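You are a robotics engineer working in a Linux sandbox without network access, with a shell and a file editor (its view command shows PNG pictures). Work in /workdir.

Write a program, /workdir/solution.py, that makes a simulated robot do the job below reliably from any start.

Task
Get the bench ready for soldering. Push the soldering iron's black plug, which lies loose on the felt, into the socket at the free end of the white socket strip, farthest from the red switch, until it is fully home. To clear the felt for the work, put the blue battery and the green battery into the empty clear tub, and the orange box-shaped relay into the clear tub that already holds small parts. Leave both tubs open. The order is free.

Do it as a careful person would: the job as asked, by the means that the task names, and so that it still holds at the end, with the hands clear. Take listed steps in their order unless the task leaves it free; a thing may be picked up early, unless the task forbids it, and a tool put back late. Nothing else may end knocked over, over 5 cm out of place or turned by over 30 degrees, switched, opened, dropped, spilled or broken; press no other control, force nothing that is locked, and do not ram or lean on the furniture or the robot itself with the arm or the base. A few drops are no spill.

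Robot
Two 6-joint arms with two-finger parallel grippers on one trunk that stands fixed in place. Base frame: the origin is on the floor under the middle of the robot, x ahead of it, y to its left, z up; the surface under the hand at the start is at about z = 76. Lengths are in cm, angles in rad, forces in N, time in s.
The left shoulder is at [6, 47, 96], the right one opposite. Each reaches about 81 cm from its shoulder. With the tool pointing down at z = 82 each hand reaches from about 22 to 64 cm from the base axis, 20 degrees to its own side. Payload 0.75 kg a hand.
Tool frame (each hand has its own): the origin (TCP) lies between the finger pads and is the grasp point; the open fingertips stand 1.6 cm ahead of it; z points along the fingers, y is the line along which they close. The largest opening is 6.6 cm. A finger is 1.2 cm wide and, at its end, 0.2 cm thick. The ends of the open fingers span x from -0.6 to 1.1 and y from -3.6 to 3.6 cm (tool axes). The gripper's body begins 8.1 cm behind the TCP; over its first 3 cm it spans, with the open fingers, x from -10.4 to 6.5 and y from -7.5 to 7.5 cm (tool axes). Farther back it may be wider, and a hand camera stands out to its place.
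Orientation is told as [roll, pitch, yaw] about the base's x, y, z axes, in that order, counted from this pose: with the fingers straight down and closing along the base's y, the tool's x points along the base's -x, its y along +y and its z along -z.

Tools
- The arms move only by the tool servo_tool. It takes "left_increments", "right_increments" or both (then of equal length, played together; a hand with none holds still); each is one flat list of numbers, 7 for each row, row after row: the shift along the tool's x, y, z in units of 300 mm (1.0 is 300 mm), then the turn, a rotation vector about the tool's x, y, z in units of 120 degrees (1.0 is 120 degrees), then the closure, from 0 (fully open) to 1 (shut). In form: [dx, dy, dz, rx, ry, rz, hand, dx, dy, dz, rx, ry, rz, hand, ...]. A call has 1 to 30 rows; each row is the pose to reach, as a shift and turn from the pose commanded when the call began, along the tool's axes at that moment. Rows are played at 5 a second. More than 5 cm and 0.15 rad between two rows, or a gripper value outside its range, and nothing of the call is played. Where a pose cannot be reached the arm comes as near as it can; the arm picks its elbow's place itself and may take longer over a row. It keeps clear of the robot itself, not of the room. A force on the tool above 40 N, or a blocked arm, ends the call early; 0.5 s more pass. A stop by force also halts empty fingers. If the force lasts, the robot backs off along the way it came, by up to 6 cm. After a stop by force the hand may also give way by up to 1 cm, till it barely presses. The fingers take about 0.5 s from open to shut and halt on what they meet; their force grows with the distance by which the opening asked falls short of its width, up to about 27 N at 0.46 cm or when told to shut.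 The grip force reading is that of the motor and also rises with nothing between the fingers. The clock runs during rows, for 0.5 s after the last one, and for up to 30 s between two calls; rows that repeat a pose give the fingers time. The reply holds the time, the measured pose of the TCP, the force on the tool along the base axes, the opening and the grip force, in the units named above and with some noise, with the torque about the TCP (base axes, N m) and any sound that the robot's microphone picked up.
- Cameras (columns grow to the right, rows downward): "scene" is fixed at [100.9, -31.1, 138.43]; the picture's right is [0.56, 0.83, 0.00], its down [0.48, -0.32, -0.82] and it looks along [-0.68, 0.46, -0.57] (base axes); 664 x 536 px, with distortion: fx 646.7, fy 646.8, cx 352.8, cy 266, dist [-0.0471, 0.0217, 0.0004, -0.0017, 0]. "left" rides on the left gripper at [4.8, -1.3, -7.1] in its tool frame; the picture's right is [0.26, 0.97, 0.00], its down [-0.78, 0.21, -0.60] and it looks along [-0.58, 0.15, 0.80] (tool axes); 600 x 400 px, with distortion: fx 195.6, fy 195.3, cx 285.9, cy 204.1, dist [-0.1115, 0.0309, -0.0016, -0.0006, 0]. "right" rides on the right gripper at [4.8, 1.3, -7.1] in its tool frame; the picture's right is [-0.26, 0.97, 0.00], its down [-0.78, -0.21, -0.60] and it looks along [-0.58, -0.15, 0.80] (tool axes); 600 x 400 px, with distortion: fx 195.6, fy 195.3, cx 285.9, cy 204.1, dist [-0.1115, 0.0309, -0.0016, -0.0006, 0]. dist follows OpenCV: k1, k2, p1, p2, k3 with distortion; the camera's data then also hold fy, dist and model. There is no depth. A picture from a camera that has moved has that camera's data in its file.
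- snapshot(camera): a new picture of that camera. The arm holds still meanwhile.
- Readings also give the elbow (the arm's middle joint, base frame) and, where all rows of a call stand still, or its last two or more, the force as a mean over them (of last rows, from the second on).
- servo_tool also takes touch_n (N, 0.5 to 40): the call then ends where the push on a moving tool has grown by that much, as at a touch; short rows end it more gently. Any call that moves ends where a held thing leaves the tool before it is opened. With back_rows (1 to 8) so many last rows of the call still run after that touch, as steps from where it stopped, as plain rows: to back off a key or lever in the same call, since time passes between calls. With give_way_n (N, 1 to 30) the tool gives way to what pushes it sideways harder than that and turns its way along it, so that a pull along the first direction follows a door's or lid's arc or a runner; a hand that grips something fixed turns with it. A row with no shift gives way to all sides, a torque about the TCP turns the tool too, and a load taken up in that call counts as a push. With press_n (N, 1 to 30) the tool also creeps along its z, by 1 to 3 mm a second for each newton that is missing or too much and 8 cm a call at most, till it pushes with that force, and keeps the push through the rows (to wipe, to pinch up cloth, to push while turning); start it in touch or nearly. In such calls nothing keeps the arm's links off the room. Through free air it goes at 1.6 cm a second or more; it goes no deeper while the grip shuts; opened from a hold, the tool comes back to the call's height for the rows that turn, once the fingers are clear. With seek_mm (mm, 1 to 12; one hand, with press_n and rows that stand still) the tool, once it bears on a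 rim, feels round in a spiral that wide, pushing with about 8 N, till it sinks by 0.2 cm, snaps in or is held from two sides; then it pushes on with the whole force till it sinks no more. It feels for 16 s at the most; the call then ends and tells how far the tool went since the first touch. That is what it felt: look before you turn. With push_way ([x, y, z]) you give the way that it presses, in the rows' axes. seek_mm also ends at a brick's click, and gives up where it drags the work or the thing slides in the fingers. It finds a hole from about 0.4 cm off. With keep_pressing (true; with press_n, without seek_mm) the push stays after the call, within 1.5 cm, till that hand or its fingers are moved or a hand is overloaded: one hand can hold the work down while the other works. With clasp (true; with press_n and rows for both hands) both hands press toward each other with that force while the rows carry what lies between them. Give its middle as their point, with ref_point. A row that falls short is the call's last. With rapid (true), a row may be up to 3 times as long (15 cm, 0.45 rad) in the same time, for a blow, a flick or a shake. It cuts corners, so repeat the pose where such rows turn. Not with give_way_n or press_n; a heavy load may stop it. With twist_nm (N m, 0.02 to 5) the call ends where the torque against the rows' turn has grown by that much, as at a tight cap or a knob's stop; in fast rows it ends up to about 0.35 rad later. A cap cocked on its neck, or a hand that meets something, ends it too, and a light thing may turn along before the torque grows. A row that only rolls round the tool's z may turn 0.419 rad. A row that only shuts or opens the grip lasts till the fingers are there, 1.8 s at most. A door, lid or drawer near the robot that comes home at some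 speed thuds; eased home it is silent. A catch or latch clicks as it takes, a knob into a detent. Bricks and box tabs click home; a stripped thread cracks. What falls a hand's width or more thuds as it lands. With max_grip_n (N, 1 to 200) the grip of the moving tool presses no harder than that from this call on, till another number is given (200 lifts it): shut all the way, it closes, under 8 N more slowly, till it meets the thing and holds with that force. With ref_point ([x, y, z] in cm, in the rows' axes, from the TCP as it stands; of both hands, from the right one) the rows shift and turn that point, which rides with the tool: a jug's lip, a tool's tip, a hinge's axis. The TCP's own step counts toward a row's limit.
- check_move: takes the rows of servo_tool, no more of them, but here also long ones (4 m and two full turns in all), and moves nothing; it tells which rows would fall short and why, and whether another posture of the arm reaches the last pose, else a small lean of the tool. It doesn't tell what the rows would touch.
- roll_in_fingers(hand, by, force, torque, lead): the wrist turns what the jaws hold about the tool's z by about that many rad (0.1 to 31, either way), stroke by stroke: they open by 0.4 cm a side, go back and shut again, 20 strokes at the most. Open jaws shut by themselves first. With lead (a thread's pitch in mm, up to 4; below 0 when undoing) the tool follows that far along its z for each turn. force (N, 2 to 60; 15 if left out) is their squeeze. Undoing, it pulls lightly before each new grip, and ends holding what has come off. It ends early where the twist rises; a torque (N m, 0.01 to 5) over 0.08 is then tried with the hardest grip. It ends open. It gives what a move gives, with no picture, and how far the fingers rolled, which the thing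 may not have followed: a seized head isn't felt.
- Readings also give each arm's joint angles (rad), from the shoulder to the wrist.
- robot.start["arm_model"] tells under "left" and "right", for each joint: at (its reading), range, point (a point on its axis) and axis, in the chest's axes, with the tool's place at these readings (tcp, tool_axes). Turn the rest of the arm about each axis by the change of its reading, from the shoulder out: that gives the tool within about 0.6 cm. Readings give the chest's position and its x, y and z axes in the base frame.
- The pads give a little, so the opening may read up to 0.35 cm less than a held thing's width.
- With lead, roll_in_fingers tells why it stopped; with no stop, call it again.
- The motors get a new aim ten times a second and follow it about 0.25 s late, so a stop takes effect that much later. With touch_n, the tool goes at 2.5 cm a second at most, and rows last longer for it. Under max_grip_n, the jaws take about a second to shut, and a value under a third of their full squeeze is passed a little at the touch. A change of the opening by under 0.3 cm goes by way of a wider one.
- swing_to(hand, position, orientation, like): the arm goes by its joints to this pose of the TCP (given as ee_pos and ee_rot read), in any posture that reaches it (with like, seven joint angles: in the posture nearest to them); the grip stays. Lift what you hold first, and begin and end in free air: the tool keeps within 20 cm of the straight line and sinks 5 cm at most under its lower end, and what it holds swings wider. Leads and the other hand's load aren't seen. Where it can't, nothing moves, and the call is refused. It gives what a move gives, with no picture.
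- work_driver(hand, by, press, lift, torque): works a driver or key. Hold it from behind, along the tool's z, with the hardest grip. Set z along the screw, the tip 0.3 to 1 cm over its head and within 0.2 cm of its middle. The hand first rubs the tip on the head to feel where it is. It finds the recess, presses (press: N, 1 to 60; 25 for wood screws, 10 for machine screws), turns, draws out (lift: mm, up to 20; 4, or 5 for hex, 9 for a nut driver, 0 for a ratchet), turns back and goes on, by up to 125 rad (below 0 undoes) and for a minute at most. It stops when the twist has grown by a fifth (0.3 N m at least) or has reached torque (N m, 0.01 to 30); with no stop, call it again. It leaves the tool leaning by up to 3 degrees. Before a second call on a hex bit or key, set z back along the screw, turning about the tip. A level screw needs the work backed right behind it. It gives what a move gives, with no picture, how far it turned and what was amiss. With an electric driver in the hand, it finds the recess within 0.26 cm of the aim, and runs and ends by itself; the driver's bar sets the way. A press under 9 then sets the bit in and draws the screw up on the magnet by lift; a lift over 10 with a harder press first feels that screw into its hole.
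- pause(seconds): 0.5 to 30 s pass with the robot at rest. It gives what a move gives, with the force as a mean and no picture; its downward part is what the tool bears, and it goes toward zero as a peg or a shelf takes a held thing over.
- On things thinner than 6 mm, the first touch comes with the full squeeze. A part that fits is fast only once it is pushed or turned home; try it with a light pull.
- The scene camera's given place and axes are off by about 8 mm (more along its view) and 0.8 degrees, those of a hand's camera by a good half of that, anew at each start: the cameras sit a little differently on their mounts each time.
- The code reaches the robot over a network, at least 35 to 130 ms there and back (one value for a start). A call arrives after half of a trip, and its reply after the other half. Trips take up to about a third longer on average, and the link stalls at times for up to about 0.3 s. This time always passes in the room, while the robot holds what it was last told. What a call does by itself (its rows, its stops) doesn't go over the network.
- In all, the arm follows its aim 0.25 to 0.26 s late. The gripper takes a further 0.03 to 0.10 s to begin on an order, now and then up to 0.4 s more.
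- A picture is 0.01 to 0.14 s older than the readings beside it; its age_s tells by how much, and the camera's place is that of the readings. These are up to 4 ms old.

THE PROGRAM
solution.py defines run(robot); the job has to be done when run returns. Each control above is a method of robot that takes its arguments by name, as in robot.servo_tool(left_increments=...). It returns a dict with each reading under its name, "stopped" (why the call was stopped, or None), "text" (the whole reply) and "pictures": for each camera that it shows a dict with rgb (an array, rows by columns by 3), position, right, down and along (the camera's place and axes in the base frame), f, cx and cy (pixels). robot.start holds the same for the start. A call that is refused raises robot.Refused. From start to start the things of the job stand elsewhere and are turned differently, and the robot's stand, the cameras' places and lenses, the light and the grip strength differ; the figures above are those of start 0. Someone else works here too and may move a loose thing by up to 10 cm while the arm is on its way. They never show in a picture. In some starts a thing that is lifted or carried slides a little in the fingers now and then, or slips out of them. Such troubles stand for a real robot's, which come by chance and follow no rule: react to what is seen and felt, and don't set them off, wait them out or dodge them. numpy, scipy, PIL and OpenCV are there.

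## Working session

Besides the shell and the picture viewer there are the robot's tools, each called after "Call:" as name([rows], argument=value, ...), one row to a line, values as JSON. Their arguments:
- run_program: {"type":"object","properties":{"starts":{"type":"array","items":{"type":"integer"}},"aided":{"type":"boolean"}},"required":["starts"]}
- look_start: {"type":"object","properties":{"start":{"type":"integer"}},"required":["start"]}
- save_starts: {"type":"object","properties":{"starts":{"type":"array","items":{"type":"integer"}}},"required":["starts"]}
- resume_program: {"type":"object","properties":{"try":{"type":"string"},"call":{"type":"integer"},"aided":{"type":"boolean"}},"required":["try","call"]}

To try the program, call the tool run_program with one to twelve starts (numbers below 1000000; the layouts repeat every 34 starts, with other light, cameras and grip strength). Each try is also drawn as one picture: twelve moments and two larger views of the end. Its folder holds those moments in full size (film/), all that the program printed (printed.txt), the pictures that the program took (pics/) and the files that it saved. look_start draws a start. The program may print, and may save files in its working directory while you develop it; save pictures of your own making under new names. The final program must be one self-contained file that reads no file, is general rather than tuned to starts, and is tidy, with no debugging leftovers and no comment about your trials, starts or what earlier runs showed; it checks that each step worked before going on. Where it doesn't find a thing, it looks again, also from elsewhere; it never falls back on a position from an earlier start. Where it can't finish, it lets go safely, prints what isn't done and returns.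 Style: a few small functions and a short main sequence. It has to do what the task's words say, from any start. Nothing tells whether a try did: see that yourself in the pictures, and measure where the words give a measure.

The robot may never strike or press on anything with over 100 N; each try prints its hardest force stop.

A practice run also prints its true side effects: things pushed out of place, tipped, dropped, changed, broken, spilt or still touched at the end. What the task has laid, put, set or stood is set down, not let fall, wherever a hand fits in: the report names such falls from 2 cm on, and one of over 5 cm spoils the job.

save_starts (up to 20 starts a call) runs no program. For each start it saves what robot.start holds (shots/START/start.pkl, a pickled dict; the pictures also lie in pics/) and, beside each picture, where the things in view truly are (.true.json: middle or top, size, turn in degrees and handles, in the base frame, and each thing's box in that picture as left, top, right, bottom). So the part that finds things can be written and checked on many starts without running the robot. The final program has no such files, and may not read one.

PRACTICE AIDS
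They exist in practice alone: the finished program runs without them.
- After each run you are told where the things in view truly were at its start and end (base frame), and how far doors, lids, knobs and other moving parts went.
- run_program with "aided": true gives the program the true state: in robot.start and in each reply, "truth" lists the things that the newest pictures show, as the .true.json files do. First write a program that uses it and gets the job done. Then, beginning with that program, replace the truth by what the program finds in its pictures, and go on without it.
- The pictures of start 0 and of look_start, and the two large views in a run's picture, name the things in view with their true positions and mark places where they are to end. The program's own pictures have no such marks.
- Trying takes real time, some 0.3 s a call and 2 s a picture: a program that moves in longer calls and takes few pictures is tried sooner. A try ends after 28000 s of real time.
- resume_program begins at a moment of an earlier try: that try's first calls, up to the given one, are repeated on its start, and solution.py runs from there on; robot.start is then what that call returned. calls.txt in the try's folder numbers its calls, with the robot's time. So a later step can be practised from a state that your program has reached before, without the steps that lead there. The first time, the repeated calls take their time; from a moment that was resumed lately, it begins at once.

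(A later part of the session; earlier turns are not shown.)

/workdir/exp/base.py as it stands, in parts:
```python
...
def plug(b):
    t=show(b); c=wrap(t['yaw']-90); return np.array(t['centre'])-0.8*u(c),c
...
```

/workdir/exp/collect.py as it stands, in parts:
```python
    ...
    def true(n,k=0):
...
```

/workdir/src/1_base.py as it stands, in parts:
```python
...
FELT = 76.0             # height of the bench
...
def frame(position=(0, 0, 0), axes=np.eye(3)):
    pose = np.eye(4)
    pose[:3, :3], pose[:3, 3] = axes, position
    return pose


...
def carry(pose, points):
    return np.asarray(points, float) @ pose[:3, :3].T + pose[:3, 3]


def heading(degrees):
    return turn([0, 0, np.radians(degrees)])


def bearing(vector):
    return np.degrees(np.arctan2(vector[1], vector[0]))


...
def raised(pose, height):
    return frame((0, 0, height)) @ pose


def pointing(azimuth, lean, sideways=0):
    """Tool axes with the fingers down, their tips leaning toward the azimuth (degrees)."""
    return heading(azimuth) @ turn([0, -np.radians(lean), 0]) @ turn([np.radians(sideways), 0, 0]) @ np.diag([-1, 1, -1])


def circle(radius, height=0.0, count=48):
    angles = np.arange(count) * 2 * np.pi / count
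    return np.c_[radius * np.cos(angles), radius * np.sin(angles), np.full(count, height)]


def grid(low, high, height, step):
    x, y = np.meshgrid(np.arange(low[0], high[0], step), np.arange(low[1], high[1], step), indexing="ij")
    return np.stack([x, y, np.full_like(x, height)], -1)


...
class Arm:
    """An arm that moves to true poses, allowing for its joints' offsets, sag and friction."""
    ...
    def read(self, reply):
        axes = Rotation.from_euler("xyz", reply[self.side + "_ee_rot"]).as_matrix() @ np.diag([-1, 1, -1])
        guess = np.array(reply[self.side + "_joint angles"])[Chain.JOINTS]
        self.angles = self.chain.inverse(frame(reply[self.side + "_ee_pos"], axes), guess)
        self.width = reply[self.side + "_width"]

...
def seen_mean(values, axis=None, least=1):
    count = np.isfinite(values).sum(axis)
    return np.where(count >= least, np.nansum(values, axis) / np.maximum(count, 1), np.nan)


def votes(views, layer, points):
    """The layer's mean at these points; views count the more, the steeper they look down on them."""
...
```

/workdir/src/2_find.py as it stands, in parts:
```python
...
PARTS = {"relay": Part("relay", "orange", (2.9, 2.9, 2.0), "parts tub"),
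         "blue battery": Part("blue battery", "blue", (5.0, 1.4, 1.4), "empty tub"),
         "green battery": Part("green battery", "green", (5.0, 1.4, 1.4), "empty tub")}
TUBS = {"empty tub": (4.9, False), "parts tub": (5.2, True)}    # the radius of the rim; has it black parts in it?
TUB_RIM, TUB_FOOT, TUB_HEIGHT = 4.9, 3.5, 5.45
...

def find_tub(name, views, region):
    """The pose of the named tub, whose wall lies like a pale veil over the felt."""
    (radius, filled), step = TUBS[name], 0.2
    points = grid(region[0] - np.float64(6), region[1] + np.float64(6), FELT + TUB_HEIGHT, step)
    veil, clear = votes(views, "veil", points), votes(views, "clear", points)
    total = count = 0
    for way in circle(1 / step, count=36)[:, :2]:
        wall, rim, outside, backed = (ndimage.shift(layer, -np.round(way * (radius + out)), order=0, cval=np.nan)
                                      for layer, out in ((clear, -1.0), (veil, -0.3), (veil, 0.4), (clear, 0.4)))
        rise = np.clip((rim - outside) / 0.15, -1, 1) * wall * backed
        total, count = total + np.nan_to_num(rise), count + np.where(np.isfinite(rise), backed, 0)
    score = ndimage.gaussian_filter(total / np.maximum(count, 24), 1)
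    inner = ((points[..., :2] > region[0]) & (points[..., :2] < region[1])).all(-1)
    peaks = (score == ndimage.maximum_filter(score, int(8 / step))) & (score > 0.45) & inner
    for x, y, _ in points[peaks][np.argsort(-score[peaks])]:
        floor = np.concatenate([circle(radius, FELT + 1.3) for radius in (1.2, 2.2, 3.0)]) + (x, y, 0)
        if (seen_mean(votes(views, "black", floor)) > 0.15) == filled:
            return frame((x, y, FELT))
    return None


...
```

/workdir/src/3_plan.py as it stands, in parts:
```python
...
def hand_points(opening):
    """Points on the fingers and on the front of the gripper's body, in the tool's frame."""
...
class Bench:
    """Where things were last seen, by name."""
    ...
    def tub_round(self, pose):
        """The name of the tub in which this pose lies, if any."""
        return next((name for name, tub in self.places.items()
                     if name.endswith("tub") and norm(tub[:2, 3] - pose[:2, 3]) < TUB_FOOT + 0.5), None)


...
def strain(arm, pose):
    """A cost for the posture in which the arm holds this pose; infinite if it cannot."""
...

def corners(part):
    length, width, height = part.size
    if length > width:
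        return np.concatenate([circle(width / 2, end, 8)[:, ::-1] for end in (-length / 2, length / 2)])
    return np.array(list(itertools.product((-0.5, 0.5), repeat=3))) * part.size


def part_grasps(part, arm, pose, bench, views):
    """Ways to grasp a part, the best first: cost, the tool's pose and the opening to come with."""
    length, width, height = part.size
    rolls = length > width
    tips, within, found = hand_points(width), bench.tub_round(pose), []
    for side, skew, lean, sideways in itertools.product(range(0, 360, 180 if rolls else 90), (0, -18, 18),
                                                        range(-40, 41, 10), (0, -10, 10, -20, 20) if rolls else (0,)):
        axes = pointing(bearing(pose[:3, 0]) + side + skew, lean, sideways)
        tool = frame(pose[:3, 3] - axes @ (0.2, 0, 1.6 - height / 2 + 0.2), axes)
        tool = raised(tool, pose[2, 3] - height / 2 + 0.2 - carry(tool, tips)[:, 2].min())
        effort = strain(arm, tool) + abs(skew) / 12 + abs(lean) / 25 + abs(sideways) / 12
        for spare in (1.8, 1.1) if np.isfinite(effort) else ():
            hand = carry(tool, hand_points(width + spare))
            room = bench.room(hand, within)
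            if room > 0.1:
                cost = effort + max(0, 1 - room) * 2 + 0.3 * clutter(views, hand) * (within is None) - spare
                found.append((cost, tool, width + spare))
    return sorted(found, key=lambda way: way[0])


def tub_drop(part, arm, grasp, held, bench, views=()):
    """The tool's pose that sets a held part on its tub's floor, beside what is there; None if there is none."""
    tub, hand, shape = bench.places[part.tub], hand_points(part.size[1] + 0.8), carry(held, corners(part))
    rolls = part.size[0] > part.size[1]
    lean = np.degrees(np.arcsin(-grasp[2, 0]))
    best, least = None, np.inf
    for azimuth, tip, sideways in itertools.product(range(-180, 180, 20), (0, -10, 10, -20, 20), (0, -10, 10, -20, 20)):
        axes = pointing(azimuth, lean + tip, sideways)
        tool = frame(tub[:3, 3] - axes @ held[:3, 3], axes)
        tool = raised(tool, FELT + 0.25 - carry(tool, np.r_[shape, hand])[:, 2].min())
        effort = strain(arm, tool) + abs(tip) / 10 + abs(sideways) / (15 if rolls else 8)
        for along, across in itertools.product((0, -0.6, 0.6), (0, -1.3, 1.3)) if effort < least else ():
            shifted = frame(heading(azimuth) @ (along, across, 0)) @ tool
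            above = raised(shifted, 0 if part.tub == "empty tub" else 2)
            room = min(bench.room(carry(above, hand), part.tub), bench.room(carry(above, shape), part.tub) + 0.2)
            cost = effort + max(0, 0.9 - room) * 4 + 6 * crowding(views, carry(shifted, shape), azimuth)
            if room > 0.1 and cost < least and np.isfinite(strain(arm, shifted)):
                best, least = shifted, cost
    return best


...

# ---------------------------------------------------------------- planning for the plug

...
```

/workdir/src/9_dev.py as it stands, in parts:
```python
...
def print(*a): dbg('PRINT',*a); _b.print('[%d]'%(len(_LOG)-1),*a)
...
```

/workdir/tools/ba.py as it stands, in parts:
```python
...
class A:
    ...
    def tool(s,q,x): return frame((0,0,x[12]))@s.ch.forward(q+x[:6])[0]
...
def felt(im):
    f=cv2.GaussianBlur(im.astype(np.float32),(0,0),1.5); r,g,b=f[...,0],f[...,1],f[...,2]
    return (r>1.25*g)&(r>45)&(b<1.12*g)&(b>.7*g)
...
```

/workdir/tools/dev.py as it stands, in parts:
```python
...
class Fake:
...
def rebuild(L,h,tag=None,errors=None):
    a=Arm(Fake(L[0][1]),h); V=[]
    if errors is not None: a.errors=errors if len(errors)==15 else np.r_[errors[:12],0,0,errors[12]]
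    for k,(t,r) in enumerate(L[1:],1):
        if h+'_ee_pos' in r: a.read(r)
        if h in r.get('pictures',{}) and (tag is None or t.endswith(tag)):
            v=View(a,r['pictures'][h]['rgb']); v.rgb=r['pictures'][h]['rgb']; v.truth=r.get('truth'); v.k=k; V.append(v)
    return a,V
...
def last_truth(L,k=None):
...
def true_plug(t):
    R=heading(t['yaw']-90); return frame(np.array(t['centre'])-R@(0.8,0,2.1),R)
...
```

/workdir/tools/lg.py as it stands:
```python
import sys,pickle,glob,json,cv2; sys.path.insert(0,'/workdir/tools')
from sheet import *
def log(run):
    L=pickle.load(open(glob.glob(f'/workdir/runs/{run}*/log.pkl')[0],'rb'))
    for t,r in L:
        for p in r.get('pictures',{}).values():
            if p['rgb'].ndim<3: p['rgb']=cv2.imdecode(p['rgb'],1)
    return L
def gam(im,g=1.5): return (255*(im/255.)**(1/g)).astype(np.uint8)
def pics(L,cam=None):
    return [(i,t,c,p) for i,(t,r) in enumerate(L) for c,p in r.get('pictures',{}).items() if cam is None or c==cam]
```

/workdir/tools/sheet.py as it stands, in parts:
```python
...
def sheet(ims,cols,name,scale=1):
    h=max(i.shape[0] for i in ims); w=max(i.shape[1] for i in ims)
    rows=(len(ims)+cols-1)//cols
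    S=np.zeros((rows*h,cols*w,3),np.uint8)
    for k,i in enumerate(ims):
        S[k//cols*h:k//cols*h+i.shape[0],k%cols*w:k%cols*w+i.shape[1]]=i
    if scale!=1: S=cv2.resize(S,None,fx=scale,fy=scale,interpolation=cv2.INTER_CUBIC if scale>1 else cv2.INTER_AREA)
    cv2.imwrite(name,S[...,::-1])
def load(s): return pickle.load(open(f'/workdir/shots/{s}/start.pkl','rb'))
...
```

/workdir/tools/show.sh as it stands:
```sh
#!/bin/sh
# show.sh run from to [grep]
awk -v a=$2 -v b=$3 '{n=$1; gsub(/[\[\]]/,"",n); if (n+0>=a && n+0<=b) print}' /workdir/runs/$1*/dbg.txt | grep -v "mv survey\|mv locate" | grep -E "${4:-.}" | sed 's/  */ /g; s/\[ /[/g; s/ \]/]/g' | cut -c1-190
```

```bash
cd /workdir && tools/show.sh 017_start76 143 225 | grep -v "pick_part/lower\|set_down/lower" | cut -c1-170 | head -70; cat > /tmp/a.py <<'E'
exec(open('/workdir/tools/dev.py').read())
L=log('017_start76')
for k in range(146,215):
    t,r=L[k]
    if 'left_width' in r: print(k,t[:40],r['left_width'],r.get('left_grip_force'),r.get('stopped'),np.round(r['left_ee_pos'],1)) if (r['left_width']<3 and 'lower' not in t) else None
ims=[lab(gam(p['rgb']),str(i)) for i,t,c,p in pics(L) if 143<i<215]
print(len(ims)); sheet(ims[:12],3,'/workdir/view/a.png',.7)
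E
python /tmp/a.py
```

```text
[146] find_part green battery [57.39 9.72 76.7] y59.9 t0.0 TRUE [([52.0, 23.1, 77.1], -20.0, 0), ([57.9, 10.0, 76.7], 60.0, 0)]
[146] tub_drop green battery [52.13 22.46 78.69] y160.0 t10.0 
[146] plan_stowing green battery left [57.15 10.01 78.16] y-138.1 t22.3 3.2 True 
[148] mv pick_part [56.27 13.07 86.] err [-0.01 -0.06 0.22] [-0.2 0. 0.] F [3.3, -3.3, 5.8] w 3.18
[149] find_part green battery [57.41 9.79 76.7] y59.0 t0.0 TRUE [([52.0, 23.1, 77.1], -20.0, 0), ([57.9, 10.0, 76.7], 60.0, 0)]
[150] mv pick_part [57.15 10.01 85.16] err [0.05 0.04 0.01] [0.1 -0.1 0.1] F [-23.4, 19.2, -0.4] w 3.18
[151] mv pick_part [57.15 10.01 82.16] err [0.01 -0.09 -0.03] [-0. 0.3 0.1] F [4.8, -2.6, 5.3] w 3.18
[152] mv pick_part [57.15 10.01 80.46] err [-0.07 -0.08 0.1] [-0.1 0.1 -0.1] F [5.5, -4.8, 5.7] w 3.18
[159] lower 0.17 
[160] tub_drop green battery [51.31 21.51 78.58] y140.0 t14.1 
[161] PRINT green battery: the left arm was stopped: stopped in row 4 (left hand): the held thing left the tool; the commanded pose is now the measured one
[162] mv clear_hand [57.25 9.48 86.] err [0.24 -0.2 0.25] [-0.5 -0.8 -0.1] F [-3.9, 3.1, -9.1] w 0.0
[167] find_tub empty tub [51.6 22.8 76.] y0.0 t0.0 TRUE [([52.1, 23.0, 78.7], 124.0, 0)]
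[167] lies_in green battery False 
[171] find_part green battery [57.4 9.1 76.7] y52.1 t0.0 TRUE [([52.0, 23.1, 77.1], -20.0, 0), ([58.0, 9.4, 76.7], 52.0, 0)]
[171] tub_drop green battery [52.13 22.46 78.69] y160.0 t10.0 
[171] plan_stowing green battery left [57.21 9.42 78.16] y-145.9 t22.3 3.2 True 
[173] mv pick_part [56.75 12.58 86.] err [0.13 -0.31 0.] [-0.6 -0.3 -0.4] F [5.5, -4.2, 6.4] w 3.18
[174] find_part green battery [57.51 9.1 76.7] y51.8 t0.0 TRUE [([52.0, 23.1, 77.1], -20.0, 0), ([58.0, 9.4, 76.7], 52.0, 0)]
[175] mv pick_part [57.21 9.42 85.16] err [0.01 -0.08 0.07] [-0. -0.2 0.3] F [-24.2, 18.4, -0.8] w 3.18
[176] mv pick_part [57.21 9.42 82.16] err [0.11 -0.16 0.08] [-0.2 -0.2 -0.3] F [6.0, -5.5, 5.3] w 3.18
[177] mv pick_part [57.21 9.42 80.46] err [0.01 -0.07 0.1] [-0.2 0.1 0.] F [6.1, -4.1, 6.1] w 3.18
[184] lower 0.21 
[185] tub_drop green battery [51.31 21.51 78.58] y140.0 t14.1 
[186] PRINT green battery: the left arm was stopped: stopped in row 3 (left hand): the held thing left the tool; the commanded pose is now the measured one
[187] mv clear_hand [57.2 9.26 85.96] err [0.03 0.09 -0.08] [0.2 -0.1 -0.] F [-3.6, 3.0, -10.0] w 0.0
[192] find_tub empty tub [51.6 22.8 76.] y0.0 t0.0 TRUE [([52.1, 23.0, 78.7], 124.0, 0)]
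[192] lies_in green battery False 
[196] find_part green battery [57.13 7.79 76.7] y39.5 t0.0 TRUE [([52.0, 23.1, 77.1], -20.0, 0), ([57.7, 8.1, 76.7], 40.0, 0)]
[196] tub_drop green battery [52.2 22.42 78.85] y160.0 t10.0 
[196] plan_stowing green battery left [56.76 7.97 78.23] y-140.5 t28.0 3.2 True 
[198] mv pick_part [54.94 10.14 86.] err [0.03 0.08 -0.28] [0.3 0.5 0.2] F [5.6, -3.3, 5.2] w 3.18
[199] find_part green battery [57.35 7.94 76.7] y39.3 t0.0 TRUE [([52.0, 23.1, 77.1], -20.0, 0), ([57.7, 8.1, 76.7], 40.0, 0)]
[200] mv pick_part [56.76 7.97 85.23] err [0.06 0.03 0.3] [0.2 0. 0.6] F [-22.5, 21.3, -0.6] w 3.18
[201] mv pick_part [56.76 7.97 82.23] err [-0.16 0.06 -0.16] [-0.2 -0.3 0.1] F [5.5, -5.9, 6.2] w 3.18
[202] mv pick_part [56.76 7.97 80.53] err [0.13 -0.01 -0.07] [-0.1 -0.1 0.] F [-22.1, 17.9, 5.1] w 3.18
[209] lower -0.03 
[210] tub_drop green battery [51.33 22.14 78.85] y80.0 t10.0 
[211] mv put_in_tub [56.48 7.98 85.96] err [-0.06 0.07 -0.19] [0.3 0.1 0.2] F [-3.0, 4.3, -10.3] w 1.29
[212] mv put_in_tub [51.33 21.26 88.4] err [-0.12 -0.07 -0.16] [-0.6 0.5 -0.6] F [-21.6, 8.9, -1.9] w 1.28
[213] find_tub empty tub [51.6 22.8 76.] y0.0 t0.0 TRUE [([52.1, 23.0, 78.7], 124.0, 0)]
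[214] mv put_in_tub/set_down [51.33 22.14 86.] err [-0.09 -0.02 -0.2] [0.1 0.1 -0.3] F [4.9, -2.9, 6.0] w 1.28
[215] mv put_in_tub/set_down [51.33 22.14 85.8] err [-0.08 -0.07 -0.25] [-0.1 0.1 -0.4] F [7.0, -4.1, 5.0] w 1.28
[216] mv put_in_tub/set_down [51.33 22.14 85.3] err [0.03 -0.01 -0.01] [-0.2 0. -0.4] F [4.2, -3.0, 5.7] w 1.28
[217] mv put_in_tub/set_down [51.33 22.14 82.45] err [-0.05 -0.04 -0.06] [-0.3 0. -0.3] F [5.0, -1.7, 5.8] w 1.28
160 servo_tool pick_part/grip 1.21 20.5 None [57.4 10.2 78.6]
161 servo_tool put_in_tub 0.0 15.8 stopped in row 4 (left hand): the held thing left the tool; the commanded pose is now the measured one [57.7 10.  80.7]
162 servo_tool clear_hand 0.0 16.4 None [57.9  9.8 86.4]
185 servo_tool pick_part/grip 1.05 19.7 None [57.8  9.6 78.7]
186 servo_tool put_in_tub 0.0 15.7 stopped in row 3 (left hand): the held thing left the tool; the commanded pose is now the measured one [57.8  9.6 80.3]
187 servo_tool clear_hand 0.0 16.0 None [57.6  9.8 86.1]
210 servo_tool pick_part/grip 1.33 20.3 None [57.1  8.3 78.4]
211 servo_tool put_in_tub 1.29 20.2 None [56.8  8.6 85.9]
212 servo_tool put_in_tub 1.28 19.8 None [51.5 21.4 88.6]
214 servo_tool put_in_tub/set_down 1.28 20.4 None [51.6 22.4 86.1]
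14
```

View /workdir/view/a.png

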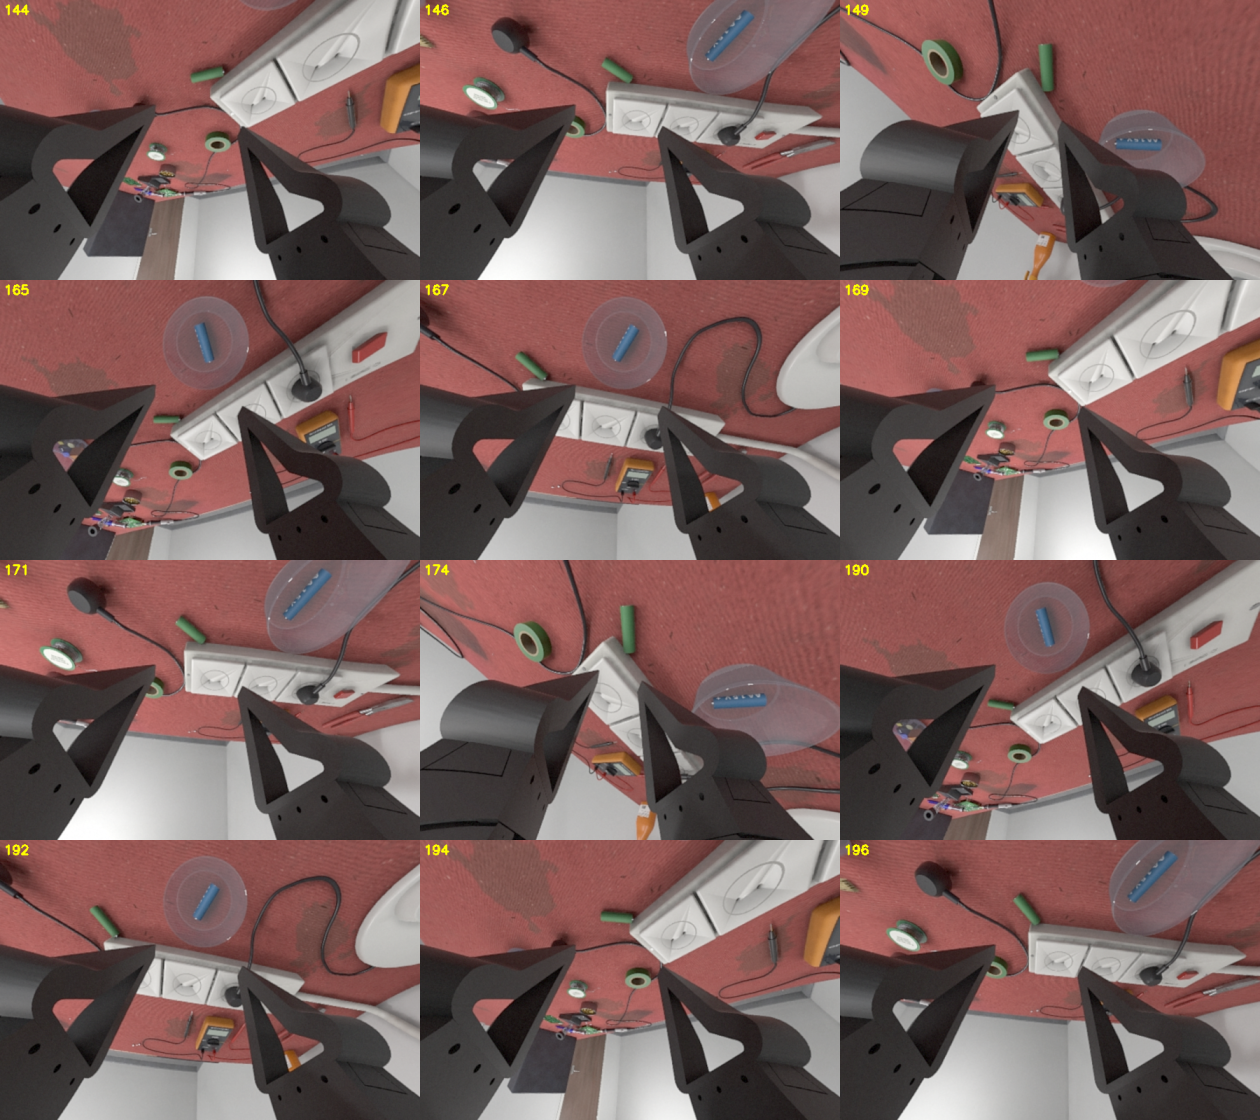

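```bash
cd /workdir
python - <<'E'
import json,glob,pickle
T={}
for s in range(34):
    d={}
    for f in glob.glob(f'shots/{s}/pics/000_*.true.json'):
        j=json.load(open(f)); j=j if isinstance(j,list) else j.get('things',j)
        for t in j: d[(t['name'],tuple(t['centre']))]=t
    T[s]=list(d.values())
print(T[0][0]); 
import collections
print(collections.Counter(t['name'] for s in T for t in T[s]))
pickle.dump(T,open('view/layouts.pkl','wb'))
for s in T:
    g=lambda n:[(t['centre'][0],t['centre'][1],t['yaw'])+((t['tilt'],) if t.get('tilt') else ()) for t in T[s] if n in t['name']]
    print(s,'plug',g('iron plug'),'bat',g('penlight'),'tub',[x[:2] for x in g('spare tub')],'rel',g('power relay'),'sock',min(g('socket'),key=lambda x:x[1])[:2] if g('socket') else None,[x[:2] for x in g('parts tub')])
E
```

```text
{'name': 'soldering iron plug', 'centre': [47.5, 0.8, 78.2], 'size': [3.6, 5.2, 4.2], 'yaw': -87.0, 'tilt': 4, 'foot_top_z': [75.9, 80.4], 'box': [141, 125, 169, 151]}
Counter({'penlight battery': 68, 'soldering iron plug': 34, 'socket': 34, 'lidded spare tub': 34, 'orange power relay': 34, 'clear parts tub': 34, 'blue relay': 33, 'small yellow transformer': 32, 'pale yellow disc capacitor': 32, 'black capacitor': 32, 'dark purple capacitor': 32, 'long black capacitor': 32, 'black transistor': 23, 'dark green capacitor': 22, 'dark grey inductor': 18, 'red film capacitor': 17, 'small black capacitor': 5, 'black flux brush': 3, 'fume fan vanes': 3, 'grey box fuse': 3, 'small yellow capacitor': 2, 'second right parts cabinet drawer': 2, 'third right parts cabinet drawer': 2, 'top right parts cabinet drawer': 2, 'bottom right parts cabinet drawer': 2, 'second third parts cabinet drawer': 2, 'third third parts cabinet drawer': 2, 'solder wire reel': 2, 'cross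 screwdriver': 1, 'bottom third parts cabinet drawer': 1, 'fume fan': 1})
0 plug [(47.5, 0.8, -87.0, 4)] bat [(53.5, 12.3, 114.0), (57.8, 18.9, -49.0)] tub [(40.9, 11.3)] rel [(49.8, -21.1, -20.0)] sock (65.0, 19.0) [(49.0, -11.0)]
1 plug [(60.4, 9.8, 125.0, 2)] bat [(35.0, -1.8, -132.0), (54.9, 14.0, -98.0)] tub [(43.3, 24.2)] rel [(53.1, -24.5, -100.0)] sock (65.0, 19.0) [(49.0, -11.0)]
2 plug [(51.7, 0.7, 35.0)] bat [(34.2, 9.8, 0.0), (56.2, 16.6, -157.0)] tub [(34.5, 21.2)] rel [(30.5, -31.3, -86.0)] sock (65.0, 14.0) [(49.0, -16.0)]
3 plug [(45.9, -2.4, 77.0, 1)] bat [(34.1, 1.0, -17.0), (52.4, 22.8, 142.0)] tub [(33.8, 13.7)] rel [(41.2, -34.3, 103.0)] sock (65.0, 19.0) [(49.0, -11.0)]
4 plug [(57.8, 10.9, 18.0)] bat [(32.7, -3.6, -147.0), (52.9, 21.1, -155.0)] tub [(36.5, 15.6)] rel [(44.3, -27.9, -4.0)] sock (65.0, 19.0) [(49.0, -11.0)]
5 plug [(57.8, 7.0, 124.0, 1)] bat [(47.1, 2.6, -167.0), (51.2, 14.1, 83.0)] tub [(38.9, 21.2)] rel [(33.6, -23.3, 54.0)] sock (65.0, 19.0) [(49.0, -11.0)]
6 plug [(47.4, 5.5, -153.0, 1)] bat [(32.8, -7.6, -168.0), (47.0, 20.2, -162.0)] tub [(34.3, 16.4)] rel [(48.7, -38.6, 179.0)] sock (65.0, 14.0) [(49.0, -16.0)]
7 plug [(44.9, -0.9, -102.0, 1)] bat [(54.4, -2.1, -60.0), (58.8, 13.9, -74.0)] tub [(35.0, 14.7)] rel [(36.7, -19.7, 130.0)] sock (65.0, 19.0) [(49.0, -11.0)]
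8 plug [(54.2, -3.0, 140.0, 1)] bat [(43.6, 2.3, 26.0), (57.9, 10.0, 60.0)] tub [(52.1, 23.0)] rel [(40.8, -34.1, 138.0)] sock (65.0, 14.0) [(49.0, -16.0)]
9 plug [(58.3, 10.0, 71.0)] bat [(46.7, 2.2, -94.0), (55.9, 16.4, 85.0)] tub [(51.1, 26.2)] rel [(44.4, -32.4, -169.0)] sock (65.0, 19.0) [(49.0, -11.0)]
10 plug [(47.6, -2.1, -53.0)] bat [(37.4, -9.7, -76.0), (50.6, 21.2, 169.0)] tub [(34.0, 9.4)] rel [(32.5, -29.9, 89.0)] sock (65.0, 14.0) [(49.0, -16.0)]
11 plug [(51.7, -1.0, 166.0, 1)] bat [(33.7, -8.2, -66.0), (45.3, 7.4, 91.0)] tub [(44.0, 20.3)] rel [(41.7, -26.2, 61.0)] sock (65.0, 14.0) [(49.0, -16.0)]
12 plug [(47.1, 0.8, 74.0, 2)] bat [(39.3, -1.8, -69.0), (52.1, 24.0, 83.0)] tub [(35.4, 12.7)] rel [(47.6, -21.8, 26.0)] sock (65.0, 19.0) [(49.0, -11.0)]
13 plug [(48.4, 1.6, -7.0, 3)] bat [(39.7, -6.3, -157.0), (57.1, 20.8, 117.0)] tub [(39.8, 23.3)] rel [(50.4, -22.8, -159.0)] sock (65.0, 19.0) [(49.0, -11.0)]
14 plug [(49.3, -1.9, 10.0, 6)] bat [(34.4, -5.0, 92.0), (54.7, 14.4, -30.0)] tub [(40.4, 14.9)] rel [(33.8, -15.1, 150.0)] sock (65.0, 19.0) [(49.0, -11.0)]
15 plug [(52.2, 2.7, 121.0, 1)] bat [(45.0, 0.7, -58.0), (52.0, 24.6, -160.0)] tub [(43.5, 15.2)] rel [(40.5, -6.0, -120.0)] sock (65.0, 19.0) [(49.0, -11.0)]
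16 plug [(51.0, 2.5, -117.0)] bat [(33.9, -4.7, 10.0), (56.9, 12.5, -92.0)] tub [(40.8, 9.2)] rel [(52.2, -26.0, 74.0)] sock (65.0, 19.0) [(49.0, -11.0)]
17 plug [(59.3, 8.2, 98.0, 1)] bat [(34.7, 11.3, 131.0), (52.8, 24.0, 14.0)] tub [(37.5, 24.8)] rel [(34.8, -13.5, -114.0)] sock (65.0, 19.0) [(49.0, -11.0)]
18 plug [(58.6, 6.2, -23.0, 13)] bat [(34.6, 12.7, 84.0), (53.4, 19.9, 150.0)] tub [(43.4, 20.3)] rel [(38.1, -25.9, 38.0)] sock (65.0, 19.0) [(49.0, -11.0)]
19 plug [(53.1, 9.2, 83.0, 1)] bat [(33.3, -6.3, 121.0), (51.1, 2.3, -69.0)] tub [(41.2, 9.9)] rel [(38.9, -6.9, 152.0)] sock (65.0, 19.0) [(49.0, -11.0)]
20 plug [(58.6, 5.5, -62.0)] bat [(37.7, 5.0, -127.0), (50.5, 12.8, 179.0)] tub [(44.9, 26.0)] rel [(47.1, -28.2, -119.0)] sock (65.0, 19.0) [(49.0, -11.0)]
21 plug [(58.5, 8.2, 151.0, 2)] bat [(49.5, -0.7, -169.0), (57.0, 22.7, 162.0)] tub [(34.5, 8.0)] rel [(32.2, -16.1, 171.0)] sock (65.0, 19.0) [(49.0, -11.0)]
22 plug [(51.9, -0.4, -155.0, 1)] bat [(47.7, 7.8, 153.0), (58.1, 24.9, -119.0)] tub [(42.7, 26.3)] rel [(50.4, -28.1, 96.0)] sock (65.0, 19.0) [(49.0, -11.0)]
23 plug [(47.6, -0.4, 11.0, 4)] bat [(38.2, 4.1, 74.0), (53.2, 11.5, -95.0)] tub [(48.5, 26.3)] rel [(36.2, -24.5, 108.0)] sock (65.0, 19.0) [(49.0, -11.0)]
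24 plug [(52.9, 8.5, -68.0, 2)] bat [(46.9, -0.8, 173.0), (52.7, 19.4, -152.0)] tub [(38.9, 20.8)] rel [(44.5, -26.0, -115.0)] sock (65.0, 19.0) [(49.0, -11.0)]
25 plug [(52.4, 1.6, 49.0, 2)] bat [(35.4, 5.5, -162.0), (56.9, 19.3, -146.0)] tub [(37.5, 16.2)] rel [(53.4, -27.8, 63.0)] sock (65.0, 19.0) [(49.0, -11.0)]
26 plug [(56.4, 10.0, 58.0)] bat [(37.1, 17.9, -90.0), (48.5, 5.5, 32.0)] tub [(46.9, 19.9)] rel [(35.6, -13.5, -115.0)] sock (65.0, 19.0) [(49.0, -11.0)]
27 plug [(46.8, 1.0, -28.0, 1)] bat [(32.5, 5.2, -96.0), (54.4, 22.4, 2.0)] tub [(42.0, 30.1)] rel [(39.6, -9.0, -171.0)] sock (65.0, 19.0) [(49.0, -11.0)]
28 plug [(43.2, 0.7, -58.0)] bat [(30.2, 7.3, -87.0), (50.2, 21.1, -18.0)] tub [(40.0, 17.8)] rel [(43.5, -30.5, 74.0)] sock (65.0, 14.0) [(49.0, -16.0)]
29 plug [(55.4, 8.1, 16.0)] bat [(35.5, -5.2, 166.0), (47.5, 3.9, 43.0)] tub [(40.6, 15.2)] rel [(45.6, -24.6, 173.0)] sock (65.0, 14.0) [(49.0, -16.0)]
30 plug [(47.7, 0.7, -180.0, 1)] bat [(32.9, 2.6, -26.0), (52.7, 27.1, -42.0)] tub [(45.9, 12.6)] rel [(38.6, -14.0, -129.0)] sock (65.0, 19.0) [(49.0, -11.0)]
31 plug [(55.4, 15.5, 6.0)] bat [(30.9, 8.9, 58.0), (42.1, 6.5, -37.0)] tub [(50.3, 26.2)] rel [(32.9, -9.6, -44.0)] sock (65.0, 19.0) [(49.0, -11.0)]
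32 plug [(60.0, 10.3, -21.0, 12)] bat [(38.3, -6.4, -60.0), (52.3, 19.9, -17.0)] tub [(36.6, 24.3)] rel [(49.4, -31.3, -147.0)] sock (65.0, 19.0) [(49.0, -11.0)]
33 plug [(56.5, 10.8, 47.0)] bat [(38.8, -2.9, 122.0), (39.6, 19.7, -167.0)] tub [(52.3, 28.5)] rel [(36.2, -22.7, -169.0)] sock (65.0, 19.0) [(49.0, -11.0)]
```

```bash
cd /workdir && cat > /tmp/a.py <<'E'
exec(open('/workdir/tools/dev.py').read())
for run in ('017_start76','017_start75','017_start69','017_start72','014_start70','014_start71','014_start73','014_start74'):
    L=log(run); out={}
    for h in ('left','right'):
        a,V=rebuild(L[:420],h,'locate',L[0][1]['errors_'+h])
        for v0,v1 in zip(V,V[1:]):
            if v1.k-v0.k>3: continue
            T=last_truth(L,v1.k+1)
            for n in ('lidded spare tub','clear parts tub'):
                c=np.array(T[n]['centre'])
                if norm(v1.tool[:2,3]-c[:2])>9 or norm(v0.tool[:2,3]-c[:2])>9: continue
                for nm,rad in (('empty tub',4.9),('parts tub',5.2)):
                  if (nm=='empty tub')==('spare' in n):
                    for f in (True,False):
                        TUBS[nm]=(rad,f); p=find_tub(nm,[v0,v1],(c[:2]-3,c[:2]+3))
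                        if p is not None:
                            floor=np.concatenate([circle(r,FELT+1.3) for r in (1.2,2.2,3.0)])+(p[0,3],p[1,3],0)
                            out.setdefault(nm,[]).append((v1.k,round(float(seen_mean(votes([v0,v1],'black',floor))),2)))
    print(run,{k:v[:9] for k,v in out.items()})
E
python /tmp/a.py; tools/show.sh 017_start76 225 300 "PRINT|find_tub|lies" | head
```

```text
017_start76 {'empty tub': [(94, 0.0), (138, 0.12), (140, 0.12), (142, 0.12), (167, 0.12), (192, 0.12), (234, 0.21), (236, 0.19), (238, 0.19)], 'parts tub': [(51, 0.46), (89, 0.38)]}
017_start75 {'empty tub': [(93, 0.0), (138, 0.06), (140, 0.05), (142, 0.05), (151, 0.06), (160, 0.06), (169, 0.06), (244, 0.07), (253, 0.06)], 'parts tub': [(51, 0.47), (88, 0.35), (98, 0.34)]}
017_start69 {'empty tub': [(94, 0.0), (141, 0.03), (143, 0.05), (145, 0.06), (186, 0.1)], 'parts tub': [(51, 0.42), (89, 0.38)]}
017_start72 {'empty tub': [(93, 0.0), (140, 0.1), (142, 0.1), (144, 0.09), (183, 0.11)], 'parts tub': [(51, 0.42), (88, 0.38)]}
014_start70 {'empty tub': [(94, 0.0), (138, 0.08), (140, 0.09), (142, 0.09), (186, 0.14)], 'parts tub': [(51, 0.44), (89, 0.34)]}
014_start71 {'empty tub': [(94, 0.0), (139, 0.06), (141, 0.06), (143, 0.05), (184, 0.13)], 'parts tub': [(51, 0.55), (89, 0.36)]}
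014_start73 {'empty tub': [(95, 0.0), (140, 0.09), (142, 0.09), (144, 0.08), (187, 0.14)], 'parts tub': [(51, 0.47), (90, 0.37)]}
014_start74 {'empty tub': [(94, 0.0), (142, 0.07), (144, 0.07), (146, 0.07), (171, 0.07), (177, 0.06), (183, 0.07), (200, 0.08), (225, 0.07)], 'parts tub': [(51, 0.43), (89, 0.31)]}
[234] find_tub empty tub None TRUE [([52.2, 23.1, 78.7], 123.0, 0)]
[240] find_tub empty tub None TRUE [([52.2, 23.1, 78.7], 123.0, 0)]
[246] find_tub empty tub None TRUE [([52.2, 23.1, 78.7], 123.0, 0)]
[246] PRINT green battery: the empty tub is not where it was
```

```bash
cd /workdir && git init -q . 2>/dev/null; printf 'runs\nshots\nview\npics\nstart0\n__pycache__\n' > .gitignore; git add -A >/dev/null 2>&1; git -c user.name=me -c user.email=me@x commit -qm "ctx4 start" ; python - <<'E'
import re
def sub(f,a,b,n=1):
    s=open(f).read(); assert s.count(a)>=1,(f,a); open(f,'w').write(s.replace(a,b) if n==0 else s.replace(a,b,n))
f='src/2_find.py'
sub(f,'''TUBS = {"empty tub": (4.9, False), "parts tub": (5.2, True)}    # the radius of the rim; has it black parts in it?''',
'''TUBS = {"parts tub": 5.2, "empty tub": 4.9}     # the outer radius of the rim''')
sub(f,'''def find_tub(name, views, region):
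    """The pose of the named tub, whose wall lies like a pale veil over the felt."""
    (radius, filled), step = TUBS[name], 0.2
''','''def find_tub(name, views, region, places):
    """The pose of the named tub, whose wall lies like a pale veil over the felt.

    The parts tub has black parts in it; the other has none, or is told by standing apart from it."""
    radius, step = TUBS[name], 0.2
    others = [places[other][:2, 3] for other in TUBS if other != name and other in places]
''')
sub(f,'''        floor = np.concatenate([circle(radius, FELT + 1.3) for radius in (1.2, 2.2, 3.0)]) + (x, y, 0)
        if (seen_mean(votes(views, "black", floor)) > 0.15) == filled:
            return frame((x, y, FELT))
''','''        floor = np.concatenate([circle(radius, FELT + 1.3) for radius in (1.2, 2.2, 3.0)]) + (x, y, 0)
        filled = seen_mean(votes(views, "black", floor)) > 0.15
        if all(norm(other - (x, y)) > 7 for other in others) and (filled if name == "parts tub" else others or not filled):
            return frame((x, y, FELT))
''')
s=open('src/3_plan.py').read()
a=s.index('def part_grasps'); b=s.index('# ---------------------------------------------------------------- planning for the plug')
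new='''def part_grasps(part, arm, pose, bench, views):
    """Ways to grasp a part, the best first."""
    within, found = bench.tub_round(pose), []
    for side, along, lean, sideways in itertools.product((0, 90, 180, 270), (0, -1.1, 1.1), range(-40, 41, 10), TIPS):
        width = part.size[side % 180 == 0]
        if width == part.size[0] and (along or sideways):       # flat faces are taken squarely
            continue
        axes = pointing(bearing(pose[:3, 0]) + side, lean, sideways)
        tool = frame(carry(pose, (along, 0, 0)) - axes @ (0.2, 0, 1.7 - part.size[2] / 2), axes)
        tool = raised(tool, pose[2, 3] - part.size[2] / 2 + 0.1 - carry(tool, hand_points(width))[:, 2].min())
        effort = strain(arm, tool) + abs(along) + abs(lean) / 25 + abs(sideways) / 12
        for spare in (1.6, 1.0) if np.isfinite(effort) else ():
            hand = carry(tool, hand_points(width + spare))
            room = bench.room(hand, within)
            if room > 0.1:
                cost = effort + max(0, 1 - room) * 2.5 + 0.3 * clutter(views, hand) * (within is None) + 1.6 - spare
                found.append(Grasp(cost, arm, tool, inv(tool) @ pose, width, width + spare))
    return sorted(found, key=lambda grasp: grasp.cost)


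def crowding(views, shape, azimuth):
    """The share of a part's place, with the fingers beside it, that is taken by coloured things."""
    if not views:
        return 0
    spots = grid((-2, -1.2), (2.1, 1.3), 0, 0.4).reshape(-1, 3) @ heading(azimuth).T + shape.mean(0)
    return np.nan_to_num(seen_mean(votes(views, "blue", spots) + votes(views, "green", spots)))


def tub_drop(part, grasp, bench, views=()):
    """The tool's pose that sets a held part on its tub's floor, beside what is there; None if there is none."""
    tub, hand, shape = bench.places[part.tub], hand_points(grasp.width + 0.8), carry(grasp.held, corners(part))
    lean = np.degrees(np.arcsin(-grasp.pose[2, 0]))
    best, least = None, np.inf
    for azimuth, tip, sideways in itertools.product(range(-180, 180, 20), TIPS + (-30, 30), TIPS):
        axes = pointing(azimuth, lean + tip, sideways)
        tool = frame(tub[:3, 3] - axes @ grasp.held[:3, 3], axes)
        tool = raised(tool, FELT + 0.25 - carry(tool, np.r_[shape, hand])[:, 2].min())
        effort = strain(grasp.arm, tool) + abs(tip) / 10 + abs(sideways) / (15 if grasp.width < part.size[0] else 8)
        for along, across in itertools.product((0, -0.6, 0.6), (0, -1.3, 1.3)) if effort < least else ():
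            shifted = frame(heading(azimuth) @ (along, across, 0)) @ tool
            above = raised(shifted, 0 if part.tub == "empty tub" else 2)
            room = min(bench.room(carry(above, hand), part.tub), bench.room(carry(above, shape), part.tub) + 0.2)
            cost = effort + max(0, 0.9 - room) * 4 + 6 * crowding(views, carry(shifted, shape), azimuth)
            if room > 0.1 and cost < least and np.isfinite(strain(grasp.arm, shifted)):
                best, least = shifted, cost
    return best


def felt_drop(part, grasp, bench, views):
    """The tool's pose that lays a held part on bare felt, as near to its tub as may be; None if there is none."""
    spots, hand = grid((33, -20), (52, 30), 0, 2.0).reshape(-1, 3), hand_points(grasp.opening)
    axes, tub = (grasp.pose @ grasp.held)[:3, :3], bench.places[part.tub]
    for spot in sorted(spots, key=lambda spot: norm(spot[:2] - tub[:2, 3]) + 0.3 * spot[0]):
        ground = np.concatenate([circle(radius, FELT) for radius in (1, 2.5, 4)]) + spot
        if bench.room(ground) > 2.5 and seen_mean(votes(views, "felt", ground)) > 0.97:
            for twist in (0, -30, 30, -60, 60):
                tool = frame((*spot[:2], FELT + part.size[2] / 2), heading(twist) @ axes) @ inv(grasp.held)
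                if strain(grasp.arm, tool) < 1 and bench.room(carry(tool, hand)) > 2:
                    return tool
    return None


def plan_stowing(part, arms, pose, bench, views):
    """The best grasp for a part, and whether it serves to put the part into its tub; None if there is no grasp."""
    grasps = sorted((grasp for arm in arms for grasp in part_grasps(part, arm, pose, bench, views)[:16]),
                    key=lambda grasp: grasp.cost)
    for grasp in grasps:
        if grasp.cost < grasps[0].cost + 2.5 and grasp.width < TUB_FOOT and tub_drop(part, grasp, bench) is not None:
            return grasp, True
    return (grasps[0], False) if grasps else None


'''
s=s[:a]+new+s[b:]
s=s.replace('''def corners(part):''','''Grasp = namedtuple("Grasp", "cost arm pose held width opening")    # held: the thing's pose in the tool
TIPS = (0, -10, 10, -20, 20)


def corners(part):''')
open('src/3_plan.py','w').write(s)
E
cat > tools/lay.py <<'E'
"""offline planner harness on true layouts"""
exec(open('/workdir/tools/dev.py').read())
LAY=pickle.load(open('/workdir/view/layouts.pkl','rb'))
def votes(views,layer,points): return np.ones(points.shape[:-1])*(layer=='felt')
def clutter(views,points): return 0
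def layout(s):
    st=pickle.load(open(f'/workdir/shots/{s}/start.pkl','rb')); arms=[Arm(Fake(st),h) for h in ('left','right')]
    g=lambda n:[t for t in LAY[s] if n in t['name']]
    B=Bench(); P=lambda t,z:frame((*t['centre'][:2],z),heading(t['yaw']))
    B.places['socket']=frame(g('socket')[0]['centre'][:2]+[80]); B.places['plug']=true_plug(g('iron plug')[0])
    B.places['plug'][2,3]=76
    B.places['empty tub']=frame(g('spare tub')[0]['centre'][:2]+[76]); B.places['parts tub']=frame(g('parts tub')[0]['centre'][:2]+[76])
    b=g('penlight'); B.places['blue battery']=P(b[0],76.7); B.places['green battery']=P(b[1],76.7); B.places['relay']=P(g('power relay')[0],77)
    return arms,B
def ang(p): return 'lean%3.0f side%3.0f'%(np.degrees(np.arcsin(-p[2,0])),np.degrees(np.arcsin(p[2,1])))
def sim_part(name,arms,B):
    part=PARTS[name]; pose=B.places[name]; out=''
    for k in range(3):
        p=plan_stowing(part,arms,pose,B,[1])
        if p is None: return out+' NONE',9
        g,direct=p; out+=' [%s c%.1f w%.1f o%.1f %s]'%(g.arm.side[0],g.cost,g.width,g.opening,ang(g.pose))
        if direct: return out+' drop '+ang(tub_drop(part,g,B)),k+g.cost/10
        d=felt_drop(part,g,B,[1])
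        if d is None: return out+' NO FELT',9
        pose=d@g.held; out+=' ->%s'%pose[:2,3].round()
    return out+' LOOP',9
E
cat > /tmp/a.py <<'E'
exec(open('/workdir/tools/lay.py').read())
for s in range(34):
    arms,B=layout(s)
    for n in PARTS:
        t=time.time(); o,c=sim_part(n,arms,B)
        if c>0.12 or time.time()-t>6: print(s,n[:5],B.places[n][:2,3],o,'%.1fs'%(time.time()-t))
E
time python /tmp/a.py
```

```text
0 green [57.8 18.9]  [l c2.3 w1.4 o3.0 lean 30 side  0] drop lean 10 side  0 0.9s
1 green [54.9 14. ]  [l c1.4 w1.4 o3.0 lean -0 side 10] drop lean -0 side  0 0.3s
4 blue  [32.7 -3.6]  [l c1.3 w1.4 o3.0 lean -0 side 10] drop lean -0 side  0 0.8s
5 blue  [47.1  2.6]  [l c1.8 w1.4 o3.0 lean 10 side-10] drop lean 10 side  0 0.4s
6 blue  [32.8 -7.6]  [l c2.0 w1.4 o3.0 lean -0 side-20] drop lean -0 side  0 0.7s
7 blue  [54.4 -2.1]  [l c2.1 w1.4 o3.0 lean 40 side  0] drop lean 10 side  0 0.9s
7 green [58.8 13.9]  [l c1.8 w5.0 o6.6 lean 30 side  0] ->[33.  4.] [l c0.0 w1.4 o3.0 lean -0 side  0] drop lean -0 side  0 0.5s
8 blue  [43.6  2.3]  [l c1.3 w1.4 o3.0 lean -0 side-10] drop lean -0 side  0 0.4s
8 green [57.9 10. ]  [l c5.8 w1.4 o3.0 lean-10 side-20] drop lean-10 side  0 0.2s
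9 blue  [46.7  2.2]  [l c1.3 w1.4 o3.0 lean 20 side  0] drop lean 10 side  0 0.4s
9 green [55.9 16.4]  [l c1.3 w1.4 o3.0 lean -0 side 10] drop lean -0 side  0 0.3s
13 blue  [39.7 -6.3]  [l c2.5 w1.4 o3.0 lean -0 side-20] drop lean -0 side  0 0.7s
13 green [57.1 20.8]  [l c2.1 w1.4 o3.0 lean 20 side  9] drop lean 10 side  0 0.4s
16 blue  [33.9 -4.7]  [l c1.4 w1.4 o3.0 lean -0 side-10] drop lean -0 side  0 1.0s
16 green [56.9 12.5]  [l c2.2 w1.4 o3.0 lean -0 side 20] drop lean -0 side  0 0.3s
19 green [51.1  2.3]  [l c2.5 w1.4 o3.0 lean 20 side  9] drop lean 10 side  0 0.4s
21 blue  [49.5 -0.7]  [r c2.4 w1.4 o2.4 lean 30 side  0] drop lean 20 side  0 0.6s
22 green [58.1 24.9]  [l c4.6 w1.4 o3.0 lean 10 side-20] drop lean -0 side  0 0.5s
23 green [53.2 11.5]  [l c1.4 w1.4 o3.0 lean 20 side  0] drop lean 10 side  0 0.4s
24 blue  [46.9 -0.8]  [l c1.7 w1.4 o3.0 lean 30 side  0] drop lean 10 side  0 0.6s
25 green [56.9 19.3]  [l c1.3 w1.4 o3.0 lean 20 side  0] drop lean 10 side  0 0.4s
26 green [48.5  5.5]  [l c1.6 w1.4 o3.0 lean -0 side-10] drop lean -0 side  0 0.3s
29 blue  [35.5 -5.2]  [l c1.2 w1.4 o3.0 lean 20 side  0] drop lean 10 side  0 0.9s
29 green [47.5  3.9]  [l c1.8 w1.4 o3.0 lean -0 side-10] drop lean -0 side  0 0.4sbash: git: command not found

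real	0m37.776s
user	0m37.610s
sys	0m0.178s
```

```bash
cd /workdir && rm -f .gitignore; mkdir -p bak; cp -r src bak/src_a; cat > /tmp/a.py <<'E'
exec(open('/workdir/tools/lay.py').read())
rng=np.random.default_rng(int(sys.argv[1])); n=0; cs=[]
while n<150:
    s=rng.integers(34); arms,B=layout(s)
    for rep in range(5):
        name=('relay','blue battery','green battery')[rng.choice(3,p=[.2,.3,.5])]; part=PARTS[name]; p0=B.places[name].copy(); 
        a=rng.uniform(0,6.28); r=rng.uniform(0,10)
        pose=frame(p0[:3,3]+r*np.array([np.cos(a),np.sin(a),0]),heading(rng.uniform(0,360)))
        if B.room(carry(pose,corners(part)))<0.4 or pose[0,3]<28 or B.tub_round(pose): continue
        B.places[name]=pose; o,c=sim_part(name,arms,B); B.places[name]=p0; n+=1; cs.append(c)
        if c>1.3 or 0.45<c<1: print(s,name[:5],pose[:2,3],'%.0f'%bearing(pose[:3,0]),'room %.1f'%B.room(carry(pose,corners(part))),o)
cs=np.array(cs); print(n,(cs>=9).sum(),((cs>=1)&(cs<9)).sum())
E
(python /tmp/a.py 1 > /tmp/o1 &  python /tmp/a.py 2 > /tmp/o2; wait); cat /tmp/o1 /tmp/o2
```

```text
19 green [57.08 -1.13] -180 room 6.8  [l c5.3 w1.4 o3.0 lean 40 side-15] drop lean 10 side  0
19 green [52.69 -6.86] -46 room 1.3  NONE
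7 blue  [52.52 -7.15] -40 room 1.1  NONE
7 blue  [50.32 -4.97] 149 room 1.2  NONE
150 3 2
8 green [63.9   5.08] 115 room 0.6  NONE
8 green [60.73  6.65] -39 room 1.0  NONE
19 green [53.36  0.82] -103 room 4.1  NONE
19 green [50.09  7.07] -39 room 1.7  NONE
7 blue  [63.3  -1.44] -16 room 9.0  NONE
8 green [55.32 16.91] -137 room 2.0  [l c5.1 w1.4 o3.0 lean 40 side  0] drop lean 10 side  0
152 5 9
```

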